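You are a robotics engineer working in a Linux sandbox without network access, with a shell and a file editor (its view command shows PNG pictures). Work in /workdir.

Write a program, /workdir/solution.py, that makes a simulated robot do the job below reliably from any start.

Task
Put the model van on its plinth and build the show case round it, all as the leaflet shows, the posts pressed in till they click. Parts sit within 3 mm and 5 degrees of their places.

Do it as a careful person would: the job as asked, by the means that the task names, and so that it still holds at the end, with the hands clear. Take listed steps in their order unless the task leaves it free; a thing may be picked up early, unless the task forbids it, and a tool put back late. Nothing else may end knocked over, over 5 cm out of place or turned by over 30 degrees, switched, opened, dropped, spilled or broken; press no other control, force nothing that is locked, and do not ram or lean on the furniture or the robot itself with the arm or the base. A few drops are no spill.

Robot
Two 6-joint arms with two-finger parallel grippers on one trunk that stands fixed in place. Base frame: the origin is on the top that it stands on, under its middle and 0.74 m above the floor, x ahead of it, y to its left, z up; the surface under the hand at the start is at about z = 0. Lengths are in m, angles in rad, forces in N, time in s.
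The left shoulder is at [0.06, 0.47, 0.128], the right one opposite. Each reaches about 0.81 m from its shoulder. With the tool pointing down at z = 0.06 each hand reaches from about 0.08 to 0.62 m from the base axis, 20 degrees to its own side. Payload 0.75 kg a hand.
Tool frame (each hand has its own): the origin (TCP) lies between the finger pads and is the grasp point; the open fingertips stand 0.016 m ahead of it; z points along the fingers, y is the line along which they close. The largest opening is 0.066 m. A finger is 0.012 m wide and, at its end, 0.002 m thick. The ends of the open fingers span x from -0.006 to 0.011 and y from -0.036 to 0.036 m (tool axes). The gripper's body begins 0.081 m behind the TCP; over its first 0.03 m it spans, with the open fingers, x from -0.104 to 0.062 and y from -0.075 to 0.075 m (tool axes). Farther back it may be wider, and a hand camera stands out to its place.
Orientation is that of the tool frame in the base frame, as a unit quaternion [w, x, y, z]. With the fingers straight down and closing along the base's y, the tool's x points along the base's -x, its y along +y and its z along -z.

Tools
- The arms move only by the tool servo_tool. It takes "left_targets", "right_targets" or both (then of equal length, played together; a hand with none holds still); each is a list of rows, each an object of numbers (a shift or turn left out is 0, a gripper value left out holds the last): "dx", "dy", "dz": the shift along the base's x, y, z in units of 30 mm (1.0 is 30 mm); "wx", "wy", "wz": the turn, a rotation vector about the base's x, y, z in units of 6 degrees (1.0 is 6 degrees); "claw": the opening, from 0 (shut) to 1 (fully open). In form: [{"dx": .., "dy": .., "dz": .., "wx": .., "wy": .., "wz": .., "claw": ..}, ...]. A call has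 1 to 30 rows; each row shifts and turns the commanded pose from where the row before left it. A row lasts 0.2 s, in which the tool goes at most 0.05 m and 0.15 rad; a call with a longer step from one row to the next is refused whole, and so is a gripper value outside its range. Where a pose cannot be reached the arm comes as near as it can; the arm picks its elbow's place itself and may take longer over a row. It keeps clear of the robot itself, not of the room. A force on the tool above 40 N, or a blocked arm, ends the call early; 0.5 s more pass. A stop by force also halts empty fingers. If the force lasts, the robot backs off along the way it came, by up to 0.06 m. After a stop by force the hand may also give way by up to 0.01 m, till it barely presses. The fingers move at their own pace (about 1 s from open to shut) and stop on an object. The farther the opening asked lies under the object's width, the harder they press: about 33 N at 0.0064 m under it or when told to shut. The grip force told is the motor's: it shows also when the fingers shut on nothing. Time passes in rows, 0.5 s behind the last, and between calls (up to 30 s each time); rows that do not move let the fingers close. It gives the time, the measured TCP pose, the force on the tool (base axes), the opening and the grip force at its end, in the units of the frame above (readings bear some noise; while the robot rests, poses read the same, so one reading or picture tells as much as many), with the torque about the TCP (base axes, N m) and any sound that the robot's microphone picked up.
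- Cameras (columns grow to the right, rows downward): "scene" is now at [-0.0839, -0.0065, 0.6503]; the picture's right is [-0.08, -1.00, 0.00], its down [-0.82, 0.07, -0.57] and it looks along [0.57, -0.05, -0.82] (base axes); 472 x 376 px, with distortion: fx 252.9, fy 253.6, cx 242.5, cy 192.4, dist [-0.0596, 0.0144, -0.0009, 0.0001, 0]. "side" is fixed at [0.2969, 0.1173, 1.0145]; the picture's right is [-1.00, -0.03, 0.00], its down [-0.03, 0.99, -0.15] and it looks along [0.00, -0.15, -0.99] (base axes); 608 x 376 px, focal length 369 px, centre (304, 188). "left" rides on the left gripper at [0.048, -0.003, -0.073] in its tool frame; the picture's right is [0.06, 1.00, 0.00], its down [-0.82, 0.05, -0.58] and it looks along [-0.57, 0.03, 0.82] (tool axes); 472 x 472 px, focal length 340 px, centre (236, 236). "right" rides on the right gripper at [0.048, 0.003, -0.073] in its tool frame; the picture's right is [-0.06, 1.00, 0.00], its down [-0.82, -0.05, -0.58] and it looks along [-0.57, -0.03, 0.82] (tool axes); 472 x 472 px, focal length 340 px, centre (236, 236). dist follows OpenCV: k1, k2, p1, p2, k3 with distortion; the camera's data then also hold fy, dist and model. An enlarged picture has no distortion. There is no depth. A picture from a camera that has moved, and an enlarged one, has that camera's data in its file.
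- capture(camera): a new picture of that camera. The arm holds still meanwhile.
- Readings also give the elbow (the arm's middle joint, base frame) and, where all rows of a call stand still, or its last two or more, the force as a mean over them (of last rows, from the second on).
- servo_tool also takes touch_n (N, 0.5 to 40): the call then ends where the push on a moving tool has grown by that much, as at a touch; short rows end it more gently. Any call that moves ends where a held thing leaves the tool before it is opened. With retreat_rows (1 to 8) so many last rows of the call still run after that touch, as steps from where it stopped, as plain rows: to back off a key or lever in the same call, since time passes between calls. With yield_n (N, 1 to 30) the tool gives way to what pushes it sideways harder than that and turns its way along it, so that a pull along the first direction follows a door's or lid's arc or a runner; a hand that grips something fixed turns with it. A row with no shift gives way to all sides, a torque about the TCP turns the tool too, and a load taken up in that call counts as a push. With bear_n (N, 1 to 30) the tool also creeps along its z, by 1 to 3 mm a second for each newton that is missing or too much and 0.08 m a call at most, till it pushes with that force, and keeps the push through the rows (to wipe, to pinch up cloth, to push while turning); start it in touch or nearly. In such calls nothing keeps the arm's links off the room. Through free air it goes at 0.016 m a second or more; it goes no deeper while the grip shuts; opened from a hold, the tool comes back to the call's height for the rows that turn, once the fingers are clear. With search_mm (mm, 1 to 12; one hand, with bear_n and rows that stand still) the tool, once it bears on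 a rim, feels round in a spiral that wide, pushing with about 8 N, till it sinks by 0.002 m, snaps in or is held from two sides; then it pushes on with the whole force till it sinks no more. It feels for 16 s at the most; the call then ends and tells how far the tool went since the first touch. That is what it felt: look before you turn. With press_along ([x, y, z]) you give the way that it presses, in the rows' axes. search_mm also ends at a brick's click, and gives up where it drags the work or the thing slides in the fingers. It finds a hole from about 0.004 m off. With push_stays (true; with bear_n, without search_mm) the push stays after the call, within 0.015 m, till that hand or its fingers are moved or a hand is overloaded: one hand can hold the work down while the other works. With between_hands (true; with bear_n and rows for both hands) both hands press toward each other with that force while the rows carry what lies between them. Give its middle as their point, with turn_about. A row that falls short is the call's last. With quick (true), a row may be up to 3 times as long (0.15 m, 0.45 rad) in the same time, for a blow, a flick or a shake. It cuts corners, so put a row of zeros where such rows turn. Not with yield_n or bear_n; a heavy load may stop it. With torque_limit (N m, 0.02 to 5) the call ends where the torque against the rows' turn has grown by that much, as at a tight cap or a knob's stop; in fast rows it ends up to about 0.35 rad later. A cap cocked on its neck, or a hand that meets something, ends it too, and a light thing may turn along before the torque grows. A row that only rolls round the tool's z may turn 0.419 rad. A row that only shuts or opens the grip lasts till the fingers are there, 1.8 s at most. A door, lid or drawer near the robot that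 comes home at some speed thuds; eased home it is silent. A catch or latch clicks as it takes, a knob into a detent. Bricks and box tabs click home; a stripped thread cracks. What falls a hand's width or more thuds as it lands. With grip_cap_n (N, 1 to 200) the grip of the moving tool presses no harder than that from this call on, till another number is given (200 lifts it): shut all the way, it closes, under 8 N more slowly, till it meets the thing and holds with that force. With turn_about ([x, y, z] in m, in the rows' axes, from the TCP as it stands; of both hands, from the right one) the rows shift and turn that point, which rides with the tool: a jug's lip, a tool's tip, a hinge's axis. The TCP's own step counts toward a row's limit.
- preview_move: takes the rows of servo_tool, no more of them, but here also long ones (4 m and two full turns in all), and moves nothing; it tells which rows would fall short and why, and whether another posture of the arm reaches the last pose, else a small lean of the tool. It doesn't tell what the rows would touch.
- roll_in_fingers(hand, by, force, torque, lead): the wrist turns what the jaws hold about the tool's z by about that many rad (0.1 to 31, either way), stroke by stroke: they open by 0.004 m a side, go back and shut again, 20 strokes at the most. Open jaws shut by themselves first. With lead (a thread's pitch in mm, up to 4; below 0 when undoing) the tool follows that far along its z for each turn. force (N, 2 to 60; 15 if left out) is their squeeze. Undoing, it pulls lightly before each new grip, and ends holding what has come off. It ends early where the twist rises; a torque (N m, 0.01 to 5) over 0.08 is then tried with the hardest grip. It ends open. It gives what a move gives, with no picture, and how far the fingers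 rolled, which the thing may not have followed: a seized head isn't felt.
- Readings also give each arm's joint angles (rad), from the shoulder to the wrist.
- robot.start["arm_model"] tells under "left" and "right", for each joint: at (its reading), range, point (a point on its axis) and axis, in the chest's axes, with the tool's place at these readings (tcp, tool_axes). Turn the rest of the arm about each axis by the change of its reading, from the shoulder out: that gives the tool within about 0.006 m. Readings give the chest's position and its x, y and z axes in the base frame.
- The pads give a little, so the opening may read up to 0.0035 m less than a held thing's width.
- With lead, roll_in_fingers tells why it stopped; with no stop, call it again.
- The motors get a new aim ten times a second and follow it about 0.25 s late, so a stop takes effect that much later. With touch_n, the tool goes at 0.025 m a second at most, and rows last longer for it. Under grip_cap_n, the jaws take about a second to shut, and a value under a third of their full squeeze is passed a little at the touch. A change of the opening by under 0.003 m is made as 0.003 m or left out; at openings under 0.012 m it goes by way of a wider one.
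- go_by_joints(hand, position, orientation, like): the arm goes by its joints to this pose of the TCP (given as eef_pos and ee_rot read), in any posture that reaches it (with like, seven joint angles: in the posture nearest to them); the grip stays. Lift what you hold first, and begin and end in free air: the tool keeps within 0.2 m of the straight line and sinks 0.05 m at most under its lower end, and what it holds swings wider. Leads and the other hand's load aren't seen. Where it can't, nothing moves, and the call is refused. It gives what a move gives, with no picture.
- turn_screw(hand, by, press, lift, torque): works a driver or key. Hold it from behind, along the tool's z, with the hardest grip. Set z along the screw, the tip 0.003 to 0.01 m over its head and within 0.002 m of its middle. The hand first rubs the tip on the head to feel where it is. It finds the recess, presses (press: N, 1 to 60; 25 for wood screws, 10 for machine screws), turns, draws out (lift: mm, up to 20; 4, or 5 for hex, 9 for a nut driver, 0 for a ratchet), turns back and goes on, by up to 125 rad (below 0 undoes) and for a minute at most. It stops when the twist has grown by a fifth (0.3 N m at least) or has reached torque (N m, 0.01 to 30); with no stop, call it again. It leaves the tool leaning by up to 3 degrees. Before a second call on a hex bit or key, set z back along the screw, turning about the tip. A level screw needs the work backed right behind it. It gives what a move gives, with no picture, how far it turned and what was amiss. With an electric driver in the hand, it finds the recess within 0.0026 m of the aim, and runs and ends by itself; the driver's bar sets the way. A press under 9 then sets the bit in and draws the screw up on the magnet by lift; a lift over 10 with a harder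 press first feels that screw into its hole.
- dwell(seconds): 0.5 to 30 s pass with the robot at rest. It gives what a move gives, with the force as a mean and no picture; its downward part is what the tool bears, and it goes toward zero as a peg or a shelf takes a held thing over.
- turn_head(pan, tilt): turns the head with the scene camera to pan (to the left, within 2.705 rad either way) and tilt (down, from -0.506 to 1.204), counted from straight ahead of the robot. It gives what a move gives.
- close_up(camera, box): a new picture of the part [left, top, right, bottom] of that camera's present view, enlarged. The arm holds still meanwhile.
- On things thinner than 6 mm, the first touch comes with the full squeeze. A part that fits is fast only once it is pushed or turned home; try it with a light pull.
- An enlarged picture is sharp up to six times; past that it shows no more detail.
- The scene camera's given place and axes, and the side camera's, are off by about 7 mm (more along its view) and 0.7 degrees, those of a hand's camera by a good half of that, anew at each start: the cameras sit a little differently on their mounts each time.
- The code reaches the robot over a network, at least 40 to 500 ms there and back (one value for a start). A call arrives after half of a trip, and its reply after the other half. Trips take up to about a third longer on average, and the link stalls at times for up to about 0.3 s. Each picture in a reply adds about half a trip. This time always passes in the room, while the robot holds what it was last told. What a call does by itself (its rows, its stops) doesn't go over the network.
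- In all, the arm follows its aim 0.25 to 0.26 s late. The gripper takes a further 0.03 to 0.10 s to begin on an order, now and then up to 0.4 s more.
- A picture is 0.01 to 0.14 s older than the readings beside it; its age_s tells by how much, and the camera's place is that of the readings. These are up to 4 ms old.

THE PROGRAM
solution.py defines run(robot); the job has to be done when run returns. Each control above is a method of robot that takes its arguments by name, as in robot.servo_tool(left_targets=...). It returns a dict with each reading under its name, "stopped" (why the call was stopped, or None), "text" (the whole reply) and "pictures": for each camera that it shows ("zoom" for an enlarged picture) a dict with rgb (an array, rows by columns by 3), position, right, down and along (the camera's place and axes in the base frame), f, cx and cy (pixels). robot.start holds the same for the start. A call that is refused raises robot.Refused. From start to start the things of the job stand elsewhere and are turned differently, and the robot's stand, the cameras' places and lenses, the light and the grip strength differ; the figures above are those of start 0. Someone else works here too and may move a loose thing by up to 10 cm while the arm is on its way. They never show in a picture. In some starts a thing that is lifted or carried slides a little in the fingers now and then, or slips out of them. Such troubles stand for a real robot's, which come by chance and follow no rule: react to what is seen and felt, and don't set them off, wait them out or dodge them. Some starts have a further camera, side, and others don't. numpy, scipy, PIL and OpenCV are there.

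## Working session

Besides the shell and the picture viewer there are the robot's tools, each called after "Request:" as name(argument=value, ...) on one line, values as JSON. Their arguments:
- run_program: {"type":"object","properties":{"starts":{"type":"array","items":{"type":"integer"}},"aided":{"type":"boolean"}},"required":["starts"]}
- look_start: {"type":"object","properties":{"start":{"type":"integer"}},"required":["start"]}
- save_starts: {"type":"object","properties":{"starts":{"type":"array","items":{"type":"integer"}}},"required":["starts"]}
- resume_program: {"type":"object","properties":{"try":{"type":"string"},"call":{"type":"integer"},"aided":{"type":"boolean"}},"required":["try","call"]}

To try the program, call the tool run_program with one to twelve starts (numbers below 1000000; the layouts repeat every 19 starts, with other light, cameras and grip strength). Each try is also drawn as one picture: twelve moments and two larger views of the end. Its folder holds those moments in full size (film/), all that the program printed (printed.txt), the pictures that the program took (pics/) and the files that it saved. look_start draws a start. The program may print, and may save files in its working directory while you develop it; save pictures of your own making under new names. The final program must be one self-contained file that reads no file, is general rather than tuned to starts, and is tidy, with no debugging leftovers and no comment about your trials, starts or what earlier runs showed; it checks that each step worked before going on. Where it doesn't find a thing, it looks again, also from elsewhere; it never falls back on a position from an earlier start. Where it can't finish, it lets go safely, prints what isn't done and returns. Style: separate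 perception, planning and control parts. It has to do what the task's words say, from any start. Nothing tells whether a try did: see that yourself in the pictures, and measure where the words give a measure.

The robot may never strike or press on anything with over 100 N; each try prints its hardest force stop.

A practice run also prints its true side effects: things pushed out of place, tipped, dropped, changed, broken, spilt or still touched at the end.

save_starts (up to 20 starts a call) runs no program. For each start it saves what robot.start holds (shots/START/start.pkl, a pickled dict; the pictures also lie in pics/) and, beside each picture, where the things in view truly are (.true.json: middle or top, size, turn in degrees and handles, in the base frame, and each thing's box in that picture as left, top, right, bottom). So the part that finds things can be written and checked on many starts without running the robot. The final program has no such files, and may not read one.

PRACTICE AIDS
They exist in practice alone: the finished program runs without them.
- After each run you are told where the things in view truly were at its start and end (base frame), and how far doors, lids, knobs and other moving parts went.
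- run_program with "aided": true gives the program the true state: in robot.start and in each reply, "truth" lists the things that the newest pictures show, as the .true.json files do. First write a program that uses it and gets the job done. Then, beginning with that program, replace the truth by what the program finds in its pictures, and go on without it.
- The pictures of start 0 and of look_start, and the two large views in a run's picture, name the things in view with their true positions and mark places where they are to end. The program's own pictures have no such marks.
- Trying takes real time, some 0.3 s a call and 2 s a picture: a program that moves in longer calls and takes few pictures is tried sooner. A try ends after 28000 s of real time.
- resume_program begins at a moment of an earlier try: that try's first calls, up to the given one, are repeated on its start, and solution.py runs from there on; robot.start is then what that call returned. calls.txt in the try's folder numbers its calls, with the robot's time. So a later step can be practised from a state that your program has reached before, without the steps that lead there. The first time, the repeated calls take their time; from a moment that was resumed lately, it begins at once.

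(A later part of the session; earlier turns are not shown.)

```bash
cd /workdir && cat src/c_track.py src/d_see.py
```

```text
# ======================================================================================
# Perception: fitting the models to pictures
# ======================================================================================

class View:
    """A picture without distortion, and the frame of the camera that took it."""

    def __init__(self, picture, camera):
        self.rgb = picture["rgb"].astype(np.float32)
        self.f = float(picture["f"])
        self.centre = np.array([picture["cx"], picture["cy"]], float) - 0.5
        self.size = np.array(self.rgb.shape[1::-1])
        self.camera = camera

    def pixels(self, points):
        return points[..., :2] / points[..., 2:] * self.f + self.centre

    def project(self, points):
        return self.pixels(apply(inverse(self.camera.T), points))

    def mask(self, blocks, grown=0):
        """Which pixels the blocks cover."""
        mask = np.zeros(self.size[::-1], np.uint8)
        for corners in blocks:
            seen = apply(inverse(self.camera.T), corners)
            if seen[:, 2].max() > 20 * MM:
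                seen[:, 2] = seen[:, 2].clip(20 * MM)
                cv2.fillConvexPoly(mask, cv2.convexHull(np.rint(self.pixels(seen)).astype(np.int32)), 1)
        return cv2.dilate(mask, np.ones((2 * grown + 1,) * 2)) > 0

    def rays(self, pixels):
        return np.c_[(pixels - self.centre) / self.f, np.ones(len(pixels))]

    def shows(self, pixels, margin=0):
        return ((pixels >= margin) & (pixels <= self.size - 1 - margin)).all(-1)

    def colours(self, pixels):
        grid = pixels.astype(np.float32).reshape(len(pixels), -1, 2)
        found = cv2.remap(self.rgb, grid[..., 0], grid[..., 1], cv2.INTER_LINEAR, borderMode=cv2.BORDER_REPLICATE)
        return found.reshape(pixels.shape[:-1] + (3,))


def stated_camera(picture):
    axes = np.array([picture["right"], picture["down"], picture["along"]], float).T
    return pose(picture["position"], nearest_rotation(axes))


def cast(view, bodies, pixels):
    """For each pixel, of the nearest modelled surface: depth, body's index, material and how squarely it's seen."""
    rays = view.rays(pixels)
    depth, owner, material = np.full(len(rays), np.inf), np.full(len(rays), -1), np.zeros(len(rays), int)
    facing, to_camera = np.ones(len(rays)), inverse(view.camera.T)
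    for index, body in enumerate(bodies):
        T = to_camera @ body.T
        origin, local = inverse(T)[:3, 3], rays @ T[:3, :3]
        for solid in body.shape.solids:
            corners = apply(T, solid.corners)
            if corners[:, 2].max() < 5 * MM:
                continue
            chosen = np.arange(len(rays))
            if corners[:, 2].min() > 2 * MM:
                outline = view.pixels(corners)
                chosen = np.flatnonzero(((pixels >= outline.min(0)) & (pixels <= outline.max(0))).all(1))
            if not len(chosen):
                continue
            slope = local[chosen] @ solid.normals.T
            reach = (solid.offsets - solid.normals @ origin) / np.where(np.abs(slope) < 1e-12, 1e-12, slope)
            entering = np.where(slope < 0, reach, -np.inf)
            near, far = entering.max(1), np.where(slope < 0, np.inf, reach).min(1)
            hit = (near < far) & (near > 0) & (near < depth[chosen])
            chosen = chosen[hit]
            depth[chosen], owner[chosen] = near[hit], index
            face = entering[hit].argmax(1)
            material[chosen] = np.where(solid.normals[face] @ body.T[2, :3] > 0.5, *solid.materials)
            facing[chosen] = -slope[hit, face]
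    return depth, owner, material, facing


class Edges:
    """Points on the visible model edges of some bodies in one view, with the contrast across each."""

    def __init__(self, view, bodies, wanted, spacing=5.0, band=2.0):
        self.view, self.bodies = view, bodies
        parts = [self.sample(index, spacing) for index, body in enumerate(bodies) if body in wanted]
        self.body, self.line, self.point, self.direction = (np.concatenate(column) for column in zip(*parts))
        self.project()
        if not len(self.body):
            self.contrast, self.weight = np.zeros((0, 3)), np.zeros(0)
            return
        sides = np.array([-band, -0.05, 0.05, band])
        probes = self.pixel[:, None] + sides[:, None] * self.normal[:, None]
        depth, owner, material, facing = (a.reshape(-1, 4) for a in cast(view, bodies, probes.reshape(-1, 2)))
        own = (owner[:, 1:3] == self.body[:, None]) & (np.abs(depth[:, 1:3] - self.seen[:, 2:]) < 1.5 * MM)
        open_view = depth[:, 1:3].min(1) > self.seen[:, 2] - 1.5 * MM
        trust = EDGE_TRUST[material[:, 1], material[:, 2]]
        clean = (material[:, 0] == material[:, 1]) & (material[:, 3] == material[:, 2])
        self.contrast, self.weight = CONTRAST[material[:, 1], material[:, 2]], trust
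        mirroring = (np.isin(material, (MATERIAL["post"], MATERIAL["frame side"])) & (facing < 0.2)).any(1)
        self.keep(own.any(1) & open_view & clean & ~mirroring & (trust > 0))

    def sample(self, index, spacing):
        body = self.bodies[index]
        lines = body.shape.lines
        ends = apply(inverse(self.view.camera.T) @ body.T, lines)
        depth = np.maximum(ends[..., 2], 15 * MM)
        length = np.linalg.norm(np.diff(ends[..., :2] / depth[..., None], axis=1)[:, 0], axis=1) * self.view.f
        count = np.where(ends[..., 2].max(1) > 15 * MM, np.minimum(np.round(length / spacing), 400), 0).astype(int)
        line = np.repeat(np.arange(len(lines)), count)
        share = (np.arange(len(line)) - np.repeat(np.cumsum(count) - count, count) + 0.5) / count[line]
        share = share * depth[line, 0] / (share * depth[line, 0] + (1 - share) * depth[line, 1])
        seen = ends[line, 0] + share[:, None] * (ends[line, 1] - ends[line, 0])
        inside = seen[:, 2] > 15 * MM
        inside[inside] = self.view.shows(self.view.pixels(seen[inside]), 4)
        line, share = line[inside], share[inside]
        span = lines[line, 1] - lines[line, 0]
        return (np.full(len(line), index), line + 1000 * index, lines[line, 0] + share[:, None] * span,
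                span / np.linalg.norm(span, axis=1)[:, None])

    def keep(self, chosen):
        for name, value in list(vars(self).items()):
            if isinstance(value, np.ndarray):
                setattr(self, name, value[chosen])

    def project(self):
        poses = np.array([body.T for body in self.bodies])[self.body]
        camera = self.view.camera.T
        self.world = np.einsum("nij,nj->ni", poses[:, :3, :3], self.point) + poses[:, :3, 3]
        self.seen = (self.world - camera[:3, 3]) @ camera[:3, :3]
        self.pixel = self.view.pixels(self.seen)
        along = np.einsum("nij,nj->ni", poses[:, :3, :3], self.direction) @ camera[:3, :3]
        tangent = along[:, :2] - self.seen[:, :2] * along[:, 2:] / self.seen[:, 2:]
        tangent /= np.linalg.norm(tangent, axis=1)[:, None] + 1e-12
        self.normal = np.c_[-tangent[:, 1], tangent[:, 0]]

    def slopes(self, free):
        """How far each point moves across its edge, in pixels, for a step of each free frame."""
        depth = self.seen[:, 2:]
        pull = np.c_[self.normal, -(self.normal * self.seen[:, :2]).sum(1) / depth[:, 0]] * self.view.f / depth
        pull = pull @ self.view.camera.T[:3, :3].T
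        slopes = np.zeros((len(pull), 6 * len(free)))
        for k, frame in enumerate(free):
            moves = np.array([body.rides_on(frame) for body in self.bodies], float)[self.body]
            moves -= self.view.camera.rides_on(frame)
            slopes[:, 6 * k:6 * k + 6] = moves[:, None] * np.c_[pull, np.cross(self.world - frame.T[:3, 3], pull)]
        return slopes

    def scan(self, reach):
        """Reads the picture across each edge: the expected contrast's strength, by offset."""
        step = 0.5 if reach < 12 else 1.0
        self.offsets = tuple(np.arange(-np.ceil(reach) - 2, np.ceil(reach) + 2.01, step))
        self.anchor = self.pixel.copy()
        if not len(self.body):
            self.strength = self.rise = np.zeros((0, len(self.offsets)))
            return
        tangent = np.c_[self.normal[:, 1], -self.normal[:, 0]]
        grid = (self.pixel[:, None, None] + np.array(self.offsets)[:, None, None] * self.normal[:, None, None]
                + np.arange(-1.5, 2)[:, None] * tangent[:, None, None])
        colours = self.view.colours(grid).mean(2)
        self.rise = gaussian_filter1d(np.einsum("nsc,nc->ns", colours, self.contrast), 0.8 / step, order=1) / step
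        level = gaussian_filter1d(colours.mean(2), 2.0 / step) + 20
        self.strength = np.where(self.view.shows(grid[:, :, 1], 1), self.rise / level, 0)

    def support(self):
        """Each offset's vote for being the edge, between 0 and 1."""
        return np.clip((self.strength - FAINT_EDGE) / (CLEAR_EDGE - FAINT_EDGE), 0, 1) ** 0.5 * (
            self.strength / (maximum_filter1d(self.strength, 7, axis=1) + 1e-9)).clip(0, 1) ** 2

    def match(self, reach):
        """Picks for each point the likeliest edge within reach pixels, to a fraction of a pixel."""
        self.scan(reach)
        offsets, rise = np.array(self.offsets), self.rise
        peak = np.zeros(rise.shape, bool)
        peak[:, 1:-1] = (rise[:, 1:-1] >= rise[:, :-2]) & (rise[:, 1:-1] > rise[:, 2:])
        merit = np.where(peak & (np.abs(offsets) <= reach), self.strength, 0) * np.exp(-(offsets / reach) ** 2)
        best, rows = np.clip(merit.argmax(1), 1, len(offsets) - 2), np.arange(len(rise))
        left, mid, right = (rise[rows, best + k] for k in (-1, 0, 1))
        self.target = offsets[best] + (offsets[1] - offsets[0]) * np.clip(
            0.5 * (right - left) / (2 * mid - left - right + 1e-9), -1, 1)
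        strength = np.where(merit.max(1, initial=0) > 0, self.strength[rows, best], 0)
        self.quality = np.clip((strength - FAINT_EDGE) / (CLEAR_EDGE - FAINT_EDGE), 0, 1)

    def misses(self):
        return self.target - ((self.pixel - self.anchor) * self.normal).sum(1)

    def line_counts(self):
        _, line, count = np.unique(self.line, return_inverse=True, return_counts=True)
        return count[line]

    def agreement(self):
        """The weight of the points that lie on an edge of the picture, that of all, and their number."""
        weight = self.weight / np.sqrt(self.line_counts() + 3)
        tolerance = 1.0 + 0.2 * MM * self.view.f / self.seen[:, 2]
        return weight @ ((self.quality > 0.1) & (np.abs(self.misses()) < tolerance)), weight.sum(), self.weight.sum()


FAINT_EDGE, CLEAR_EDGE = 0.012, 0.06


class Belief:
    """What is known of a frame's pose before a fit: it lies at mean in the frame anchor (or the world)."""

    def __init__(self, frame, deviation, anchor=None, mean=None, axes=None):
        self.frame, self.anchor = frame, anchor
        self.mean = inverse(self.origin()) @ frame.T if mean is None else mean
        deviation = np.asarray(deviation, float)
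        self.root = np.diag(1 / deviation) if deviation.ndim == 1 else np.linalg.inv(np.linalg.cholesky(deviation))
        if axes is not None:
            self.root = self.root @ np.kron(np.eye(2), axes.T)

    def origin(self):
        return np.eye(4) if self.anchor is None else self.anchor.T

    def rows(self, free):
        origin = self.origin()
        root = self.root @ np.kron(np.eye(2), origin[:3, :3].T)
        slopes = np.zeros((6, 6 * len(free)))
        for k, frame in enumerate(free):
            moves = float(self.frame.rides_on(frame)) - float(self.anchor is not None and self.anchor.rides_on(frame))
            block = np.eye(6)
            block[:3, 3:] = -cross_matrix(self.frame.T[:3, 3] - frame.T[:3, 3])
            slopes[:, 6 * k:6 * k + 6] = moves * block
        return root @ slopes, root @ gap(origin @ self.mean, self.frame.T)


class Fit:
    """Moves the frames that the beliefs name until the bodies' edges lie on those of the views."""

    def __init__(self, views, bodies, wanted, beliefs):
        self.views, self.bodies, self.wanted, self.beliefs = views, bodies, wanted, beliefs
        self.free = list(dict.fromkeys(belief.frame for belief in beliefs))
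        self.edges, self.covariance = [], None

    def prior(self):
        slopes, misses = zip(*(belief.rows(self.free) for belief in self.beliefs))
        return np.vstack(slopes), np.concatenate(misses)

    def step(self, step):
        for k, frame in enumerate(self.free):
            frame.T = nudged(frame.T, step[6 * k:6 * k + 6])

    def search(self, scales=(1.0, 1.0, 0.4)):
        """Votes over the whole range that the beliefs allow; for starts that are many pixels off."""
        rng = np.random.default_rng(0)
        for scale in scales:
            prior, prior_miss = self.prior()
            root = np.linalg.cholesky(np.linalg.inv(prior.T @ prior)) * scale
            tables = []
            for view in self.views:
                edges = Edges(view, self.bodies, self.wanted, spacing=6.0)
                if len(edges.body) > 4:
                    edges.keep(rng.permutation(len(edges.body))[:350])
                    slopes = edges.slopes(self.free) @ root
                    edges.scan(np.clip(3.2 * np.percentile(np.linalg.norm(slopes, axis=1), 80), 12, 90))
                    tables.append((slopes, edges.support(), edges.weight))
            if not tables:
                return self
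            widest = max(np.percentile(np.linalg.norm(slopes, axis=1), 70) for slopes, _, _ in tables)
            crowd, tolerance = rng.standard_normal((2500, len(root))) * 1.1, max(widest / 5, 1.5)
            crowd[0] = 0
            own_axes = np.linalg.solve(root, np.eye(len(root), 3) @ self.free[0].T[:3, :3]).T
            sweeps = np.vstack([np.outer(np.linspace(-4, 4, 81), axis / norm(axis)) for axis in own_axes])
            for _ in range(8):
                score = -1.0 * (((crowd @ (prior @ root).T) - prior_miss) ** 2).sum(1)
                for slopes, support, weight in tables:
                    score += self.votes(crowd @ slopes.T, support, tolerance) @ weight
                best = crowd[np.argsort(-score)[:40]]
                pairs = rng.integers(0, len(best), (3, 900))
                crowd = np.vstack([best, best[0] + sweeps,
                                   best[pairs[0] // 2] + 0.5 * (best[pairs[1]] - best[pairs[2]])
                                   + 0.02 * rng.standard_normal((900, len(root)))])
                tolerance = max(tolerance * 0.7, 1.2)
            self.step(root @ best[0])
        return self

    @staticmethod
    def votes(shifts, support, tolerance):
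        table = gaussian_filter1d(maximum_filter1d(support, 2 * int(tolerance) + 1, axis=1), tolerance / 2, axis=1)
        table -= table.mean(1, keepdims=True)
        table[:, [0, -1]] = 0
        index = np.clip(np.rint(shifts + table.shape[1] // 2), 0, table.shape[1] - 1).astype(int)
        return table[np.arange(len(table)), index]

    def refine(self, reaches=(6, 3, 2)):
< truncated lines 286-427 >
...ds(self, part):
        width = part.kind.width
        return part.parent is self and abs(self.read("opening") - width) < min(4.5 * MM, 0.7 * width)

    def bodies(self):
        return self.fingers + [self.palm] + self.links


def likeness(rgb, material):
    """How like a material each pixel looks, from 0 to 1, in light or shade."""
    difference = np.log(rgb + 15) - np.log(COLOURS[MATERIAL[material]] + 15).astype(np.float32)
    brightness = difference.mean(-1)
    tint = ((difference - brightness[..., None]) ** 2).sum(-1)
    return np.exp(-0.5 * (tint / TINT_SPREAD.get(material, 0.16) ** 2 + (brightness / 0.55) ** 2) ** 2)


TINT_SPREAD = {"teal": 0.4, "brass": 0.5, "walnut": 0.25, "mat": 0.2}
UNLIKE = {"teal": ("leaflet", "plinth"), "cream": ("plinth",), "post": ("plinth",), "frame": ("plinth",)}


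def pixel_grid(left, top, width, height):
    return np.stack(np.meshgrid(left + np.arange(width), top + np.arange(height)), -1).reshape(-1, 2).astype(float)


def point_at_height(view, pixel, z):
    camera = view.camera.T
    ray = camera[:3, :3] @ view.rays(np.array([pixel], float))[0]
    return camera[:3, 3] + ray * (z - camera[2, 3]) / ray[2]


def best_overlay(view, bodies, votes):
    """Slides the picture of the bodies over the votes for each material: the best score and shift in pixels."""
    outline = view.project(np.vstack([body.corners() for body in bodies]))
    corner, size = np.floor(outline.min(0)).astype(int), np.ceil(np.ptp(outline, axis=0)).astype(int) + 1
    reach, step = int(size.max() / 3), max(1, int(size.max() / 90))
    labels = cast(view, bodies, corner + step * pixel_grid(0, 0, *(size // step)))[2].reshape(size[::-1] // step)
    span = (size + 2 * reach) // step
    window = (corner - reach + step * pixel_grid(0, 0, *span)).astype(np.float32).reshape(span[1], span[0], 2)
    scores = sum(cv2.matchTemplate(cv2.remap(vote, window[..., 0], window[..., 1], cv2.INTER_NEAREST),
                                   np.float32(labels == MATERIAL[material]), cv2.TM_CCORR)
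                 for material, vote in votes.items())
    _, score, _, best = cv2.minMaxLoc(scores)
    return score * step ** 2, step * np.array(best) - reach


def overlay_poses(view, body, riders, votes, seed, stances, floor):
    """Each stance of the body, put where its picture best overlays the votes near the seed pixel."""
    found = []
    for rot in stances:
        lowest = (body.shape.bulk @ rot[2]).min()
        middle = rot @ body.shape.middle
        pixel = np.array(seed, float)
        z = floor(point_at_height(view, pixel, MAT_TOP * MM + middle[2] - lowest)) + middle[2] - lowest
        body.T = pose(point_at_height(view, pixel, z) - middle, rot)
        score, shift = best_overlay(view, [body] + riders, votes)
        found.append((score, pose(point_at_height(view, pixel + shift, z) - middle, rot)))
    return found


def stances_of(kind):
    """The ways in which a part may rest."""
    lying = about_y(90 * DEG)
    rests = {POST.name: (lying,), LONG_PANE.name: (lying,), SHORT_PANE.name: (lying,)}.get(kind.name, (np.eye(3),))
    whole = 360 if kind.likeness == 1 else 180
    return [about_z(yaw * DEG) @ rest for rest in rests for yaw in range(0, whole, 12)]


class Observer:
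    """Takes the pictures and keeps the bench and the hands true to them."""

    def __init__(self, link, bench, hands):
        self.link, self.bench, self.hands = link, bench, hands
        self.cameras = {"scene": Frame(pose()), **{hand.side: hand.camera for hand in hands}}
        self.wide = {name: View(link.robot.start["pictures"][name], camera) for name, camera in self.cameras.items()}

    def bodies(self):
        return self.bench.bodies() + [body for hand in self.hands for body in hand.bodies()]

    def picture(self, name, points=None, margin=10 * MM):
        """The camera's whole view, or an enlarged one round some points."""
        wide = self.wide[name]
        low, size = np.zeros(2), wide.size
        if points is not None:
            seen = apply(inverse(wide.camera.T), points)
            pixels = wide.pixels(seen)
            extent = np.ptp(pixels, axis=0) + 2 * margin * wide.f / seen[:, 2].min()
            size = np.ceil(wide.size * np.clip((extent / wide.size).max(), 1 / 6, 1))
            low = np.round(np.clip((pixels.min(0) + pixels.max(0) - size) / 2, 0, wide.size - size))
        return self.link.picture(name, (*low, *(low + size)))

    def view(self, name, points=None, margin=10 * MM):
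        return View(self.picture(name, points, margin), self.cameras[name])

    def find_fingers(self, hand):
        """Sets the hand's camera straight by its fingers: they alone are dark both now and at the start."""
        view = View(self.picture(hand.side), Frame(hand.camera.local))
        view.rgb = np.maximum(view.rgb, self.wide[hand.side].rgb).clip(0, 130)
        fingers = [Body(finger.name, finger.shape, finger.local) for finger in hand.update().fingers]
        stated, best = view.camera.T, GOOD_FIT
        for offset in itertools.product((0, -7 * MM, 7 * MM), (0,), (0, -7 * MM, 7 * MM)):
            view.camera.T = shifted(stated, offset)
            belief = Belief(view.camera, spread(4 * MM, 0.35 * DEG), mean=stated)
            share = Fit([view], fingers, fingers, [belief]).search().refine().agreement()[0]
            if share > best:
                best, hand.camera.local = share, view.camera.T

    def find_board(self):
        """Places the scene camera, and with it the robot, in the board's frame."""
        picture, camera = self.picture("scene"), self.cameras["scene"]
        stated = stated_camera(picture)
        view, board = View(picture, Frame(stated)), Body("board", BOARD, pose())
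        votes = {name: 2 * likeness(view.rgb, name) - 1 for name in ("mat", "walnut")}
        seed = cv2.minMaxLoc(cv2.blur(votes["mat"], (int(view.f * 0.7), int(view.f * 0.2))))[3]
        for yaws in (range(-30, 31, 10), range(-30, 31, 2)):
            board.T = max(overlay_poses(view, board, [Body("plinth", PLINTH, pose(), board)], votes, seed,
                                        [about_z(yaw * DEG) for yaw in yaws], lambda point: 0.0),
                          key=lambda found: found[0])[1]
            seed = view.project(board.middle())
        stand = Frame(pose())
        camera.parent, camera.local, view.camera = stand, inverse(board.T) @ stated, camera
        beliefs = [Belief(stand, spread(np.array([6, 6, 1]) * MM, np.array([0.1, 0.1, 1.5]) * DEG)),
                   Belief(camera, spread(7 * MM, 0.7 * DEG), stand)]
        bodies = self.bench.bodies()
        Fit([view], bodies, bodies, beliefs).search().refine()
        views = [self.view("scene", slab(0, y, 130, 120, (0, 60)) * MM) for y in (-240, 240)]
        views.append(self.view("scene", self.bench.plinth.corners()))
        fit = Fit(views, bodies, bodies, beliefs).refine((8, 5, 3, 2))
        camera.attach(None)
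        for hand in self.hands:
            hand.calibration.base = camera.T @ inverse(stated)
            hand.update()
        return fit.agreement()[0] > GOOD_FIT

    def find_leaflet(self):
        """The leaflet stands behind the board; the hands have to keep clear of it."""
        leaflet = Body("leaflet", LEAFLET, pose())
        view = self.view("scene", slab(280, 0, 130, 380, (0, 270)) * MM)
        table = view.mask([slab(260, 0, 100, 380, (0,)) * MM])
        votes = {"paper": np.float32(table * (2 * likeness(self.balanced(view), "paper") - 0.6))}
        seed = view.project(np.array([280, 0, 132]) * MM)
        for _ in range(3):
            leaflet.T = overlay_poses(view, leaflet, [], votes, seed, [np.eye(3)], lambda point: 0.0)[0][1]
            seed = view.project(leaflet.middle())
        belief = Belief(leaflet, spread(np.array([12, 12, 0.3]) * MM, np.array([0.1, 0.5, 3]) * DEG))
        if Fit([view], self.bodies() + [leaflet], [leaflet], [belief]).search().refine().agreement()[0] > 0.4:
            self.bench.fixtures.append(leaflet)

    def balanced(self, view):
        """The picture's colours, scaled so that the mat has its usual one; glare counts as cream."""
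        pixels = 6 * pixel_grid(0, 0, *(view.size // 6))
        pixels = pixels[cast(view, self.bodies(), pixels)[2] == MATERIAL["mat"]]
        if len(pixels) < 30:
            return view.rgb
        scaled = view.rgb * np.float32(COLOURS[MATERIAL["mat"]] / np.median(view.colours(pixels), axis=0))
        return np.where(view.rgb.min(-1, keepdims=True) > 225, np.float32(COLOURS[MATERIAL["cream"]]), scaled)

    def votes_for(self, part, view):
        """For each of the part's colours, how much each pixel speaks for the part being there."""
        rgb, bench, votes = self.balanced(view), view.mask([slab(10, 0, 270, 450, (0, 50)) * MM]), {}
        for name in part.kind.colours:
            known = [block for body in self.bodies() for block in body.bulk()
                     if body is not part and body.name not in ("board",) + UNLIKE.get(name, ())]
            votes[name] = np.float32(np.where(bench & ~view.mask(known, grown=2), 1.6 * likeness(rgb, name) - 0.6, -0.1))
        return votes

    def find(self, kind, name="scene"):
        """Searches one camera's view of the bench for a part that may lie anywhere."""
        part = Part(kind, pose())
        self.bench.parts.append(part)
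        view = self.view(name, slab(10, 0, 200, 420, (0,)) * MM if name == "scene" else None)
        votes = self.votes_for(part, view)
        signs, found = cv2.GaussianBlur(votes[part.kind.colours[0]].clip(0), (0, 0), view.f * 0.02), []
        for _ in range(4):
            seed = cv2.minMaxLoc(signs)[3]
            cv2.circle(signs, seed, int(view.f * 0.08), 0, -1)
            found += overlay_poses(view, part, [], votes, seed, stances_of(part.kind), self.bench.floor)
        found.sort(key=lambda guess: -guess[0])
        tried = []
        for score, guess in found[:12]:
            if score <= 0.6 * found[0][0] or any(like_poses(part.kind, guess, T, 15 * MM, 20 * DEG) for T in tried):
                continue
            tried.append(guess)
            part.T = guess
            closer = self.view(name, part.corners(), 20 * MM)
            for deviation in (spread(np.array([5, 5, 2]) * MM, np.array([4, 4, 7]) * DEG), spread(2 * MM, 3 * DEG)):
                fit = self.fit([closer], [part], [Belief(part, deviation)]).search().refine()
            share, count = fit.agreement()
            if share > GOOD_FIT and count > 40:
                return True
        self.bench.parts.remove(part)
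        return False

    def fit(self, views, wanted, beliefs):
        return Fit(views, self.bodies(), wanted, beliefs)

    def look(self, hands, part=None, scene=False, guesses=()):
        """Measures the hands, a part with them, and with the scene camera the plinth too.

        The first hand's camera takes in all it can. Returns whether the part was seen near its believed place,
        or near one of the guesses.
        """
        self.link.settle()
        for hand in self.hands:
            hand.update()
        plinth = self.bench.plinth
        focus = plinth.corners() if part is None else np.vstack([part.corners(), part.corners() - (0, 0, 25 * MM)])
        views = [self.view(hand.side, focus if k else None, 22 * MM) for k, hand in enumerate(hands)]
        views += [self.view("scene", np.vstack([focus, plinth.corners()]))] if scene else []
        marks = [body for body in self.bench.bodies() if body is not part and body.name != "leaflet"
                 and (body in self.bench.fixtures or body.installed or body.kind not in (VAN, LID))]
        riders = [body for body in marks if body.rides_on(plinth)]
        beliefs = self.follow(views[-1:], riders, lambda slack: sliding_belief(plinth, slack)) if scene else []
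        if scene and not beliefs and Edges(views[-1], self.bodies(), [plinth]).weight.sum() > 80:
            raise Trouble("the plinth isn't where it was")
        for view, hand in zip(list(views), hands):
            beliefs.append(hand.belief())
            share, count = self.fit([view], marks, beliefs[-1:]).search().refine().agreement()
            if share < POOR_FIT and count > 20:
                hand.update()
                views.remove(view)
        found = self.follow(views, [part], lambda slack: part_belief(part, slack), guesses) if part else []
        if views:
            fit = self.fit(views, marks + [part] * len(found), beliefs + found).refine((3, 2))
            seen_at = part.T if part else None
            for hand in hands:
                hand.calibration.learn(hand.joints(), hand.T, fit.uncertainty(hand))
                hand.update()
            if found:
                part.T = seen_at
        return bool(found)

    def follow(self, views, bodies, believe, guesses=()):
        """Fits a thing at each guess, where it was, and as if it had moved. Returns the belief that holds, if any."""
        frame, outcomes = believe(1).frame, []
        before = frame.T
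        trials = [(guess, 1, -0.05) for guess in guesses] + [(before, 1, 0.0), (before, 4, 0.03), (before, 14, 0.06)]
        if isinstance(frame.parent, Hand):
            trials += [(raised(before, -slide), 8, 0.06) for slide in (5 * MM, 11 * MM)]
        for frame.T, slack, handicap in trials:
            belief = believe(slack)
            fit = self.fit(views, bodies, [belief])
            share, count = (fit.refine((4, 3, 2)) if slack == 1 else fit.search().refine()).agreement()
            if share > POOR_FIT and count > 15:
                outcomes.append((share - handicap, [belief], frame.T))
                if share > 0.97:
                    break
        _, beliefs, frame.T = max(outcomes, key=lambda outcome: outcome[0], default=(0, [], before))
        return beliefs


GOOD_FIT, POOR_FIT = 0.6, 0.45


def sliding_belief(body, slack):
    return Belief(body, slack * spread(np.array([0.2, 0.2, 0.01]) * MM, np.array([0.005, 0.005, 0.1]) * DEG))


def part_belief(part, slack):
    """How far a part may be off: in the fingers it slides and turns in the pads' plane."""
    if not isinstance(part.parent, Hand):
        return Belief(part, slack * spread(0.4 * MM, 0.4 * DEG), part.parent)
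    about_pads = np.eye(6)
    about_pads[:3, 3:] = -cross_matrix(part.local[:3, 3])
    root = about_pads * spread(np.array([slack, 0.7, slack]) * 0.4 * MM, np.array([0.8, slack, 1.6]) * 0.5 * DEG)
    return Belief(part, root @ root.T, part.parent, part.between_pads())


def twins(kind, T):
    """The poses in which a part of this kind looks the same as in T."""
    return [T @ flat_pose(0, 0, 0, 2 * np.pi * k / kind.likeness) for k in range(kind.likeness)]


def nearest_twin(kind, T, other):
    return max(twins(kind, T), key=lambda twin: np.trace(twin[:3, :3].T @ other[:3, :3]))


def like_poses(kind, first, second, distance, angle):
    step = gap(nearest_twin(kind, first, second), second)
    return norm(step[:3]) < distance and norm(step[3:]) < angle
```

```bash
cd /workdir && sed -n 283,320p src/c_track.py; sed -n 1,115p src/d_see.py
```

```text
        return table[np.arange(len(table)), index]

    def refine(self, reaches=(6, 3, 2)):
        for reach in reaches:
            self.edges = [Edges(view, self.bodies, self.wanted, spacing=4.0) for view in self.views]
            for edges in self.edges:
                edges.match(reach)
            for cut in (reach, 0.6 * reach, 0.4 * reach, 0.4 * reach):
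                slopes, misses = self.prior()
                hessian, gradient = slopes.T @ slopes, slopes.T @ misses
                for edges in self.edges:
                    slopes, misses, weight = edges.slopes(self.free), edges.misses(), self.weights(edges, cut)
                    hessian += slopes.T @ (slopes * weight[:, None])
                    gradient += slopes.T @ (misses * weight)
                self.covariance = np.linalg.inv(hessian)
                self.step(self.covariance @ gradient)
                for edges in self.edges:
                    edges.project()
        return self

    @staticmethod
    def weights(edges, cut):
        """Points of one line share that line's error, so together they count for little more than one."""
        scale = edges.view.f / edges.seen[:, 2]
        weight = edges.weight * edges.quality / (1 + (edges.misses() / (cut * 0.5 + 0.05 * MM * scale)) ** 2) ** 2
        return weight / (0.3 ** 2 + edges.line_counts() * (0.08 ** 2 + (0.04 * MM * scale) ** 2))

    def agreement(self):
        """The share of the model's edges that were found, with short ones counting more, and the number of points."""
        found, total, count = np.sum([edges.agreement() for edges in self.edges], axis=0)
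        return float(found / max(total, 1e-9)), float(count)

    def uncertainty(self, frame):
        k = 6 * self.free.index(frame)
        return self.covariance[k:k + 6, k:k + 6]


# ======================================================================================
# Perception: finding things, and where the hands truly are
# ======================================================================================

class Trouble(Exception):
    """A step didn't work out as it should."""


class Calibration:
    """Learns from looks how an arm's true hand lies off its readings (a Kalman filter).

    The state: the base's pose, the joints' offsets, their sag, the hand's offset, and the joints' play,
    which is forgotten as the arm moves on.
    """

    PLAY = 0.15 * DEG

    def __init__(self, kinematics):
        self.kinematics, self.base, self.last = kinematics, pose(), np.zeros(6)
        self.state = np.zeros((5, 6))
        self.covariance = np.diag(np.r_[spread(9 * MM, 0.8 * DEG), [2.5 * DEG] * 6, [1.5 * DEG] * 6,
                                        spread(3 * MM, 0.7 * DEG), [self.PLAY] * 6] ** 2)

    def weight_shares(self, q):
        """Roughly how much of the arm's weight each joint bears."""
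        lever = self.kinematics.jacobian(q)[2]
        return lever / np.array([1, 0.6, 0.4, 0.4, 0.4, 1])

    def move_on(self, q):
        kept = np.exp(-np.abs(q - self.last) / 0.25 - np.abs(q - self.last).max() / 0.5)
        fading = np.r_[np.ones(24), kept]
        self.state[4] *= kept
        self.covariance *= np.outer(fading, fading)
        self.covariance[24:, 24:] += np.diag((1.02 - kept ** 2) * self.PLAY ** 2)
        self.last = q

    def offsets(self, q):
        return self.state[1] + self.state[2] * self.weight_shares(q) + self.state[4]

    def origin(self):
        return nudged(self.base, self.state[0])

    def hand(self, q):
        return self.origin() @ self.kinematics.forward(q + self.offsets(q)) @ local_step(self.state[3])

    def joints(self, hand):
        """The readings at which the hand truly has this pose."""
        true = self.kinematics.solve(inverse(self.origin()) @ hand @ inverse(local_step(self.state[3])))
        return true - self.offsets(true - self.state[1])

    def slopes(self, q):
        origin, hand = self.origin(), self.hand(q)
        by_base = np.eye(6)
        by_base[:3, 3:] = -cross_matrix(hand[:3, 3] - origin[:3, 3])
        by_joints = np.kron(np.eye(2), origin[:3, :3]) @ self.kinematics.jacobian(q + self.offsets(q))
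        return np.hstack([by_base, by_joints, by_joints * self.weight_shares(q),
                          np.kron(np.eye(2), hand[:3, :3]), by_joints])

    def doubt(self, q):
        slopes = self.slopes(q)
        return slopes @ self.covariance @ slopes.T + np.diag(spread(0.15 * MM, 0.05 * DEG) ** 2)

    def learn(self, q, hand, uncertainty):
        """Takes in the outcome of a fit that began from doubt(q)."""
        before = self.doubt(q)
        gain = self.covariance @ self.slopes(q).T @ np.linalg.inv(before)
        for _ in range(2):
            self.state += (gain @ gap(hand, self.hand(q))).reshape(5, 6)
        self.covariance -= gain @ (before - uncertainty) @ gain.T


class Hand(Frame):
    """An arm as the model sees it: the hand's true pose, and all that rides on it."""

    def __init__(self, link, side):
        super().__init__(pose())
        self.link, self.side = link, side
        start = link.robot.start
        self.kinematics = Kinematics(start["arm_model"][side], np.array(start["chest position"]))
        self.calibration = Calibration(self.kinematics)
        self.camera = Frame(inverse(self.read_pose()) @ stated_camera(start["pictures"][side]), self)
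        self.fingers = [Body("finger", FINGERS[k], pose(), self) for k in (-1, 1)]
        self.palm = Body("palm", PALM, pose(), self)
        self.links = [Body("arm", shape, pose()) for shape in (UPPER_ARM, FOREARM)]

    def read(self, name):
        return self.link.reading[f"{self.side}_{name}"]

    def read_pose(self):
        return self.link.tools[self.side]

    def joints(self):
        return self.kinematics.solve(self.read_pose())

    def update(self):
        q = self.joints()
        self.T = self.calibration.hand(q)
        for body, T in zip(self.links, self.kinematics.chain(q + self.calibration.offsets(q))):
            body.T = self.calibration.origin() @ T
        for finger, k in zip(self.fingers, (-1, 1)):
            finger.local = pose((0, k * (self.read("opening") / 2 - 0.07 * MM), 0))
        return self

    def belief(self):
        self.calibration.move_on(self.joints())
        return Belief(self.update(), self.calibration.doubt(self.joints()))

    def holds(self, part):
        width = part.kind.width
        return part.parent is self and abs(self.read("opening") - width) < min(4.5 * MM, 0.7 * width)

    def bodies(self):
        return self.fingers + [self.palm] + self.links
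```

```bash
cd /workdir && cat src/e_plan.py src/f_arm.py
```

```text
# ======================================================================================
# Planning
# ======================================================================================

PAD = 2.5 * MM          # the pads' middle along the hand's x
STAND_OFF = 55 * MM     # the hand comes to a part, and leaves it, along this much of its z
LIFT, HOVER = 28 * MM, 19 * MM
TILTS = np.array([0, 12, -12, 22, -22, 30, -30, 38, -38, 46, -46]) * DEG
TABLE = slab(0, 0, 900, 900, (-50, 0))[None] * MM
OFF_THE_MAT = np.array([slab(100, side * 600, 300, 205, (0, 150)) for side in (-1, 1)]) * MM
ALL_WAYS = np.array([about_z(yaw * DEG) @ about_y(lean * DEG) @ UP
                     for lean in (30, 60, 90) for yaw in range(0, 360, 20)])


def clearance(moving, fixed):
    """A lower bound on the distance between two sets of eight-cornered blocks."""
    blocks = np.concatenate([moving, fixed])
    edges = np.concatenate([blocks[:, [1, 2, 4]] - blocks[:, :1], blocks[:, [6, 5, 3]] - blocks[:, 7:]])
    ways = np.cross(edges, np.roll(edges, 1, axis=1)).reshape(-1, 3)
    ways = np.vstack([ways / np.linalg.norm(ways, axis=1)[:, None], ALL_WAYS]).T
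    first, second = moving @ ways, fixed @ ways
    return np.maximum(first.min(1)[:, None] - second.max(1), second.min(1) - first.max(1)[:, None]).max(2).min()


def hand_bulk(T, opening):
    return apply(T, np.concatenate([FINGERS[k].bulk + (0, k * opening / 2, 0) for k in (-1, 1)] + [PALM.bulk]))


def posture_cost(q):
    """How awkward a posture is; infinite near a joint's end or with the arm stretched."""
    _, shoulder, elbow, twist, bend, roll = q
    if not (shoulder < 1.3 and 0.42 < elbow < 2.6 and abs(twist) < 1.7 and 0.4 < bend < 2.08 and abs(roll) < 2.9):
        return np.inf
    excess = np.array([(0.85 - elbow) / 0.3, (bend - 1.85) / 0.2, (0.8 - bend) / 0.3, (abs(roll) - 2.4) / 0.4])
    return (excess.clip(0) ** 2).sum() + 0.05 * roll ** 2


def grips_of(kind, upright):
    """Poses of the hand in a part's frame. A part that lies flat is taken by the very fingertips."""
    pull_back = pose((-PAD, 0, 0 if upright else -8 * MM))
    for k, tilt, offset in itertools.product(range(kind.turns), TILTS, kind.grip_offsets):
        rot = about_z(np.pi / 2 + 2 * np.pi * k / kind.turns) @ about_y(np.pi + tilt)
        yield (tilt / (30 * DEG)) ** 2 + (offset / 0.03) ** 2, pose((0, offset, kind.grip_height), rot) @ pull_back


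def backed(T, distance=STAND_OFF):
    return T @ pose((0, 0, -distance))


def fingertip(tilt):
    """The lowest point of the shut fingers, in the hand's frame."""
    return np.array([2.9 - 4.5 * np.sign(tilt), 0, 14.4]) * MM


class Transfer(NamedTuple):
    cost: float
    hand: Hand
    part: Part
    grip: np.ndarray    # the hand's pose in the part's frame
    start: np.ndarray   # the part's pose before
    goal: Frame         # and after


class Planner:
    def __init__(self, bench, hands):
        self.bench, self.hands = bench, hands

    def obstacles(self, without=None):
        return np.concatenate([TABLE] + [body.bulk() for body in self.bench.bodies() if body is not without])

    def transfer(self, part, start, goal, depth):
        """The best way to take a part from start to goal in one grip, or None."""
        options = []
        for hand, (cost, grip) in itertools.product(self.hands, grips_of(part.kind, lean_of(start) < 45 * DEG)):
            cost += self.stroke_cost(hand, start @ grip, LIFT)
            if cost < np.inf:
                options += [Transfer(cost + self.stroke_cost(hand, twin @ grip, depth + HOVER)
                                     + 0.15 * norm(gap(twin, start)[3:]) ** 2, hand, part, grip, start, Frame(twin))
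                            for twin in twins(part.kind, goal)]
        best, obstacles = None, self.obstacles(part)
        for option in sorted(options, key=lambda option: option.cost):
            if option.cost >= (best.cost if best else np.inf):
                break
            room = min(clearance(hand_bulk(backed(T @ option.grip, back), part.kind.opening), obstacles)
                       for T in (start, option.goal.T) for back in (0, STAND_OFF / 2, STAND_OFF))
            cost = option.cost + 3 * max(0, 1 - room / (10 * MM)) ** 2
            if room > 0.5 * MM and cost < (best.cost if best else np.inf):
                best = option._replace(cost=cost)
        return best

    @staticmethod
    def stroke_cost(hand, T, rise):
        return max(posture_cost(hand.calibration.joints(each)) for each in (raised(T, rise), T, backed(T)))

    def step(self, parts, place):
        """The best transfer of one of the parts to the place, or else to a spot from where there is one."""
        options = [self.transfer(part, part.T, place.T, part.kind.depth) for part in parts]
        best = min(filter(None, options), key=lambda option: option.cost, default=None)
        if best:
            best.goal.attach(self.bench.plinth)
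        elif place.kind in (VAN, LID):
            best = self.staging(parts[0], place.T)
        if best is None:
            raise Trouble("no hand can bring it to its place")
        return best

    def staging(self, part, goal):
        """A transfer to a free place on the mat, from where the part can go to its goal."""
        others = self.obstacles(part)
        others = others[others[..., 2].max(1) > (MAT_TOP + 1) * MM]
        mat, best = self.bench.board.bulk()[0], None
        places = sorted(itertools.product(range(-80, 121, 25), range(-250, 301, 25)), key=norm)
        for (x, y), yaw in itertools.product(places, range(0, 360 // part.kind.likeness, 30)):
            place = spot(x, y, MAT_TOP, yaw * DEG)
            footprint = part.corners(place)[:, :2]
            if (np.any(footprint < mat.min(0)[:2] - 15 * MM) or np.any(footprint > mat.max(0)[:2] + 15 * MM)
                    or clearance(part.bulk(place), others) < 10 * MM):
                continue
            first = self.transfer(part, part.T, place, 0)
            second = first and self.transfer(part, place, goal, part.kind.depth)
            if second and first.cost + second.cost < (best.cost if best else np.inf):
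                best = first._replace(cost=first.cost + second.cost)
            if best and best.cost < 2 + norm((x, y)) / 25:
                break
        return best

    def press(self, post):
        """The hand, and its pose, whose shut fingertips bear best on the post's top."""
        top, options = apply(post.T, (0, 0, POST_HEIGHT * MM)), []
        for hand, yaw, tilt in itertools.product(self.hands, range(0, 360, 45), TILTS[:5]):
            T = pose(top, about_z(yaw * DEG) @ about_y(np.pi + tilt)) @ pose(-fingertip(tilt))
            options.append((self.stroke_cost(hand, T, LIFT) + (tilt / (15 * DEG)) ** 2, hand, T))
        cost, hand, T = min(options, key=lambda option: option[0])
        if cost == np.inf:
            raise Trouble("no hand reaches its top")
        return hand, T

    def vantage(self, hand):
        """Where an idle hand waits: at its own side, with the plinth in its camera's view."""
        side = 1 if hand.side == "left" else -1
        return pose((-10 * MM, side * 380 * MM, 250 * MM), about_z(-side * np.pi / 2) @ about_y(np.pi - 36 * DEG))

    def route(self, hand, goal, opening, load=None):
        """Joint angles along a way to the goal, which rises over all that stands between."""
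        calibration = hand.calibration
        obstacles = np.concatenate([self.obstacles(load), OFF_THE_MAT] + [
            body.bulk() for other in self.hands if other is not hand for body in other.bodies()])

        def room(q):
            T = calibration.hand(q)
            bulk = hand_bulk(T, opening)
            return clearance(bulk if load is None else np.concatenate([bulk, load.bulk(T @ load.local)]), obstacles)

        def lifted(q, level):
            T = calibration.hand(q)
            rise = max(0.0, level - T[2, 3])
            straight = calibration.joints(raised(T, rise))
            if posture_cost(straight) < posture_cost(q) + 1:
                return straight
            return q - np.eye(6)[1] * rise / norm((T[:3, 3] - apply(calibration.origin(), hand.kinematics.shoulder))[:2])

        start, end = hand.joints(), calibration.joints(goal)
        ends = [(calibration.hand(q)[:3, 3], room(q)) for q in (start, end)]
        best = (-np.inf, None)
        for level in (0.0, 0.13, 0.16, 0.19, 0.22, 0.26, 0.3):
            path = joint_path(hand.kinematics, [start, lifted(start, level), lifted(end, level), end], 12 * MM)
            spare = min(room(q) - min([25 * MM] + [near - 3 * MM + 0.1 * norm(calibration.hand(q)[:3, 3] - point)
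                                                   for point, near in ends]) for q in path)
            best = max(best, (spare, path), key=lambda option: option[0])
            if spare >= 0:
                break
        return best[1]


def effort(first, second):
    """The size of a move between two poses, with a turn counted as the way of a point 0.22 m out."""
    step = gap(first, second)
    return max(norm(step[:3]), 0.22 * norm(step[3:]))


def joint_path(kinematics, corners, spacing):
    path = [corners[0]]
    for start, end in zip(corners, corners[1:]):
        coarse = [kinematics.forward(q) for q in np.linspace(start, end, 9)]
        count = math.ceil(8 * max(map(effort, coarse, coarse[1:])) / spacing - 1e-6)
        path += list(np.linspace(start, end, count + 1)[1:])


# ======================================================================================
# Control
# ======================================================================================

ROW_UNITS, FULL_OPENING = spread(30 * MM, 6 * DEG), 66 * MM
JOINT_STIFFNESS = np.array([55, 340, 280, 14, 55, 10])     # N m / rad
PRESS_STEP, PRESS_LIMIT = 2.5, 35.0                         # N


class Link:
    """Makes the robot's calls, and keeps the newest readings and each tool's pose as read."""

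    def __init__(self, robot):
        self.robot, self.reading, self.tools, self.clicks = robot, {}, {}, 0
        self.note(robot.start)

    def note(self, reading):
        self.reading = reading
        for side in ("left", "right"):
            w, x, y, z = reading[f"{side}_ee_rot"]
            self.tools[side] = pose(reading[f"{side}_eef_pos"], Rotation.from_quat([x, y, z, w]).as_matrix())

    def ask(self, name, **arguments):
        try:
            reply = getattr(self.robot, name)(**arguments)
        except self.robot.Refused as refusal:
            raise Trouble(f"the robot refused a call: {refusal}") from refusal
        self.clicks += bool(re.search("heard:.*(snap|click)", reply["text"]))
        return reply

    def call(self, name, **arguments):
        self.note(self.ask(name, **arguments))
        return self.reading

    def picture(self, camera, box):
        return self.ask("close_up", camera=camera, box=[int(edge) for edge in box])["pictures"]["zoom"]

    def settle(self):
        """An arm may creep on after a move; this waits for it and reads its pose anew."""
        self.call("dwell", seconds=0.6)


class Arm:
    """Moves one hand. The soft joints trail their command, so fine moves are steered by the readings."""

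    def __init__(self, link, hand):
        self.link, self.hand = link, hand
        self.drag = 5.0     # the upward force that friction alone shows while the hand sinks

    def send(self, steps, opening=None, **options):
        """Plays one row for each step of the command (a shift and a turn, base axes). Tells whether all ran."""
        rows = [dict(zip(("dx", "dy", "dz", "wx", "wy", "wz"), map(float, step / ROW_UNITS))) for step in steps]
        if opening is not None:
            rows[0]["claw"] = float(np.clip(opening / FULL_OPENING, 0, 1))
        for chunk in np.array_split(np.array(rows), math.ceil(len(rows) / 30)):
            reply = self.link.call("servo_tool", **{f"{self.hand.side}_targets": list(chunk)}, **options)
            if reply["stopped"]:
                break
        self.hand.update()
        if "left the tool" in (reply["stopped"] or ""):
            raise Trouble("it slipped out of the fingers")
        return not reply["stopped"]

    def follow(self, path, opening=None):
        """Runs along joint angles, with a gentle start and end."""
        forward = self.hand.kinematics.forward
        poses = [forward(q) for q in path]
        way = np.r_[0, np.cumsum(list(map(effort, poses, poses[1:])))]
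        share = np.linspace(0, 1, math.ceil(way[-1] / (22 * MM)) + 3)
        marks = way[-1] * (share - 0.35 * np.sin(2 * np.pi * share) / (2 * np.pi))
        poses = [forward([np.interp(mark, way, column) for column in path.T]) for mark in marks]
        if not self.send(list(map(gap, poses[1:], poses)), opening):
            raise Trouble(f"the {self.hand.side} arm was stopped on its way")

    def correction(self, goal):
        """The step of the command that would bring the true hand to the goal."""
        return gap(self.hand.kinematics.forward(self.hand.calibration.joints(goal)), self.hand.read_pose())

    def shift(self, step, pace=10 * MM, **options):
        """Moves the command along a straight line."""
        count = max(1, math.ceil(max(norm(step[:3]), 0.22 * norm(step[3:])) / pace))
        return self.send([step / count] * count, **options)

    def reach(self, goal, sideways=1.0 * MM, upward=2.0 * MM, tries=5):
        """Goes straight to the goal, and corrects until it is within the given distances."""
        for k in range(tries):
            miss = gap(goal, self.hand.T)
            if norm(miss[:2]) < sideways and abs(miss[2]) < upward and norm(miss[3:]) < 1 * DEG:
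                return True
            step = self.correction(goal)
            if k and abs(miss[2]) < upward:
                step[2] = 0
            if not self.shift(step):
                break
        return False

    def push(self):
        return self.hand.read("wrist_force")[2]

    def steer(self, goal, down, gain):
        """The step of the command that lowers the hand, and takes that share off its miss of the goal's plumb line."""
        plumb = self.correction(raised(self.hand.T, -down))
        return plumb + gain * (self.correction(raised(goal, self.hand.T[2, 3] - goal[2, 3] - down)) - plumb)

    def sink(self, goal, height, gain=0.8):
        """Lowers the hand to a height over the goal, keeping it plumb over it. Tells whether it got there.

        Where something holds it up, the strain that has built up is taken back.
        """
        strain = np.zeros(6)
        while (above := self.hand.T[2, 3] - goal[2, 3]) > height:
            if -strain[2] > (4 * MM if self.push() > self.drag + 7 else 30 * MM):
                self.shift(-strain)
                return False
            down = np.clip((above - height) / 3, 2 * MM, 8 * MM)
            before, step = self.hand.read_pose(), self.steer(goal, down, gain)
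            if not self.shift(step):
                return False
            strain += step - gap(self.hand.read_pose(), before)
            if strain[2] > 0 or above - (self.hand.T[2, 3] - goal[2, 3]) > 0.7 * down:
                strain[:] = 0
                self.drag += 0.1 * (np.clip(self.push(), 4, 12) - self.drag)
        return True

    def rise(self, height):
        self.reach(raised(self.hand.T, height), sideways=5 * MM, upward=8 * MM)

    def lean(self, point, force):
        """The step of the command that makes a point of the hand push straight down with more force."""
        kinematics, q = self.hand.kinematics, self.hand.joints()
        wrench = np.r_[-UP, np.cross(self.hand.T[:3, :3] @ point, -UP)] * force
        torques = kinematics.jacobian(q + self.hand.calibration.offsets(q)).T @ wrench
        return kinematics.jacobian(q) @ (torques / JOINT_STIFFNESS)

    def bear(self, goal, point):
        """Pushes down with a point of the hand, harder and harder and plumb over the goal, until something clicks."""
        clicks, pushed = self.link.clicks, np.zeros(6)
        for _ in range(30):
            if self.link.clicks > clicks or self.push() > PRESS_LIMIT or self.hand.T[2, 3] < goal[2, 3] - 5 * MM:
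                break
            step = self.lean(point, PRESS_STEP) + self.steer(goal, 0, 0.8)
            if not self.shift(step):
                return
            pushed += step
        self.shift(-pushed)

    def set_fingers(self, opening):
        return self.send([np.zeros(6)] * 2, opening)
```

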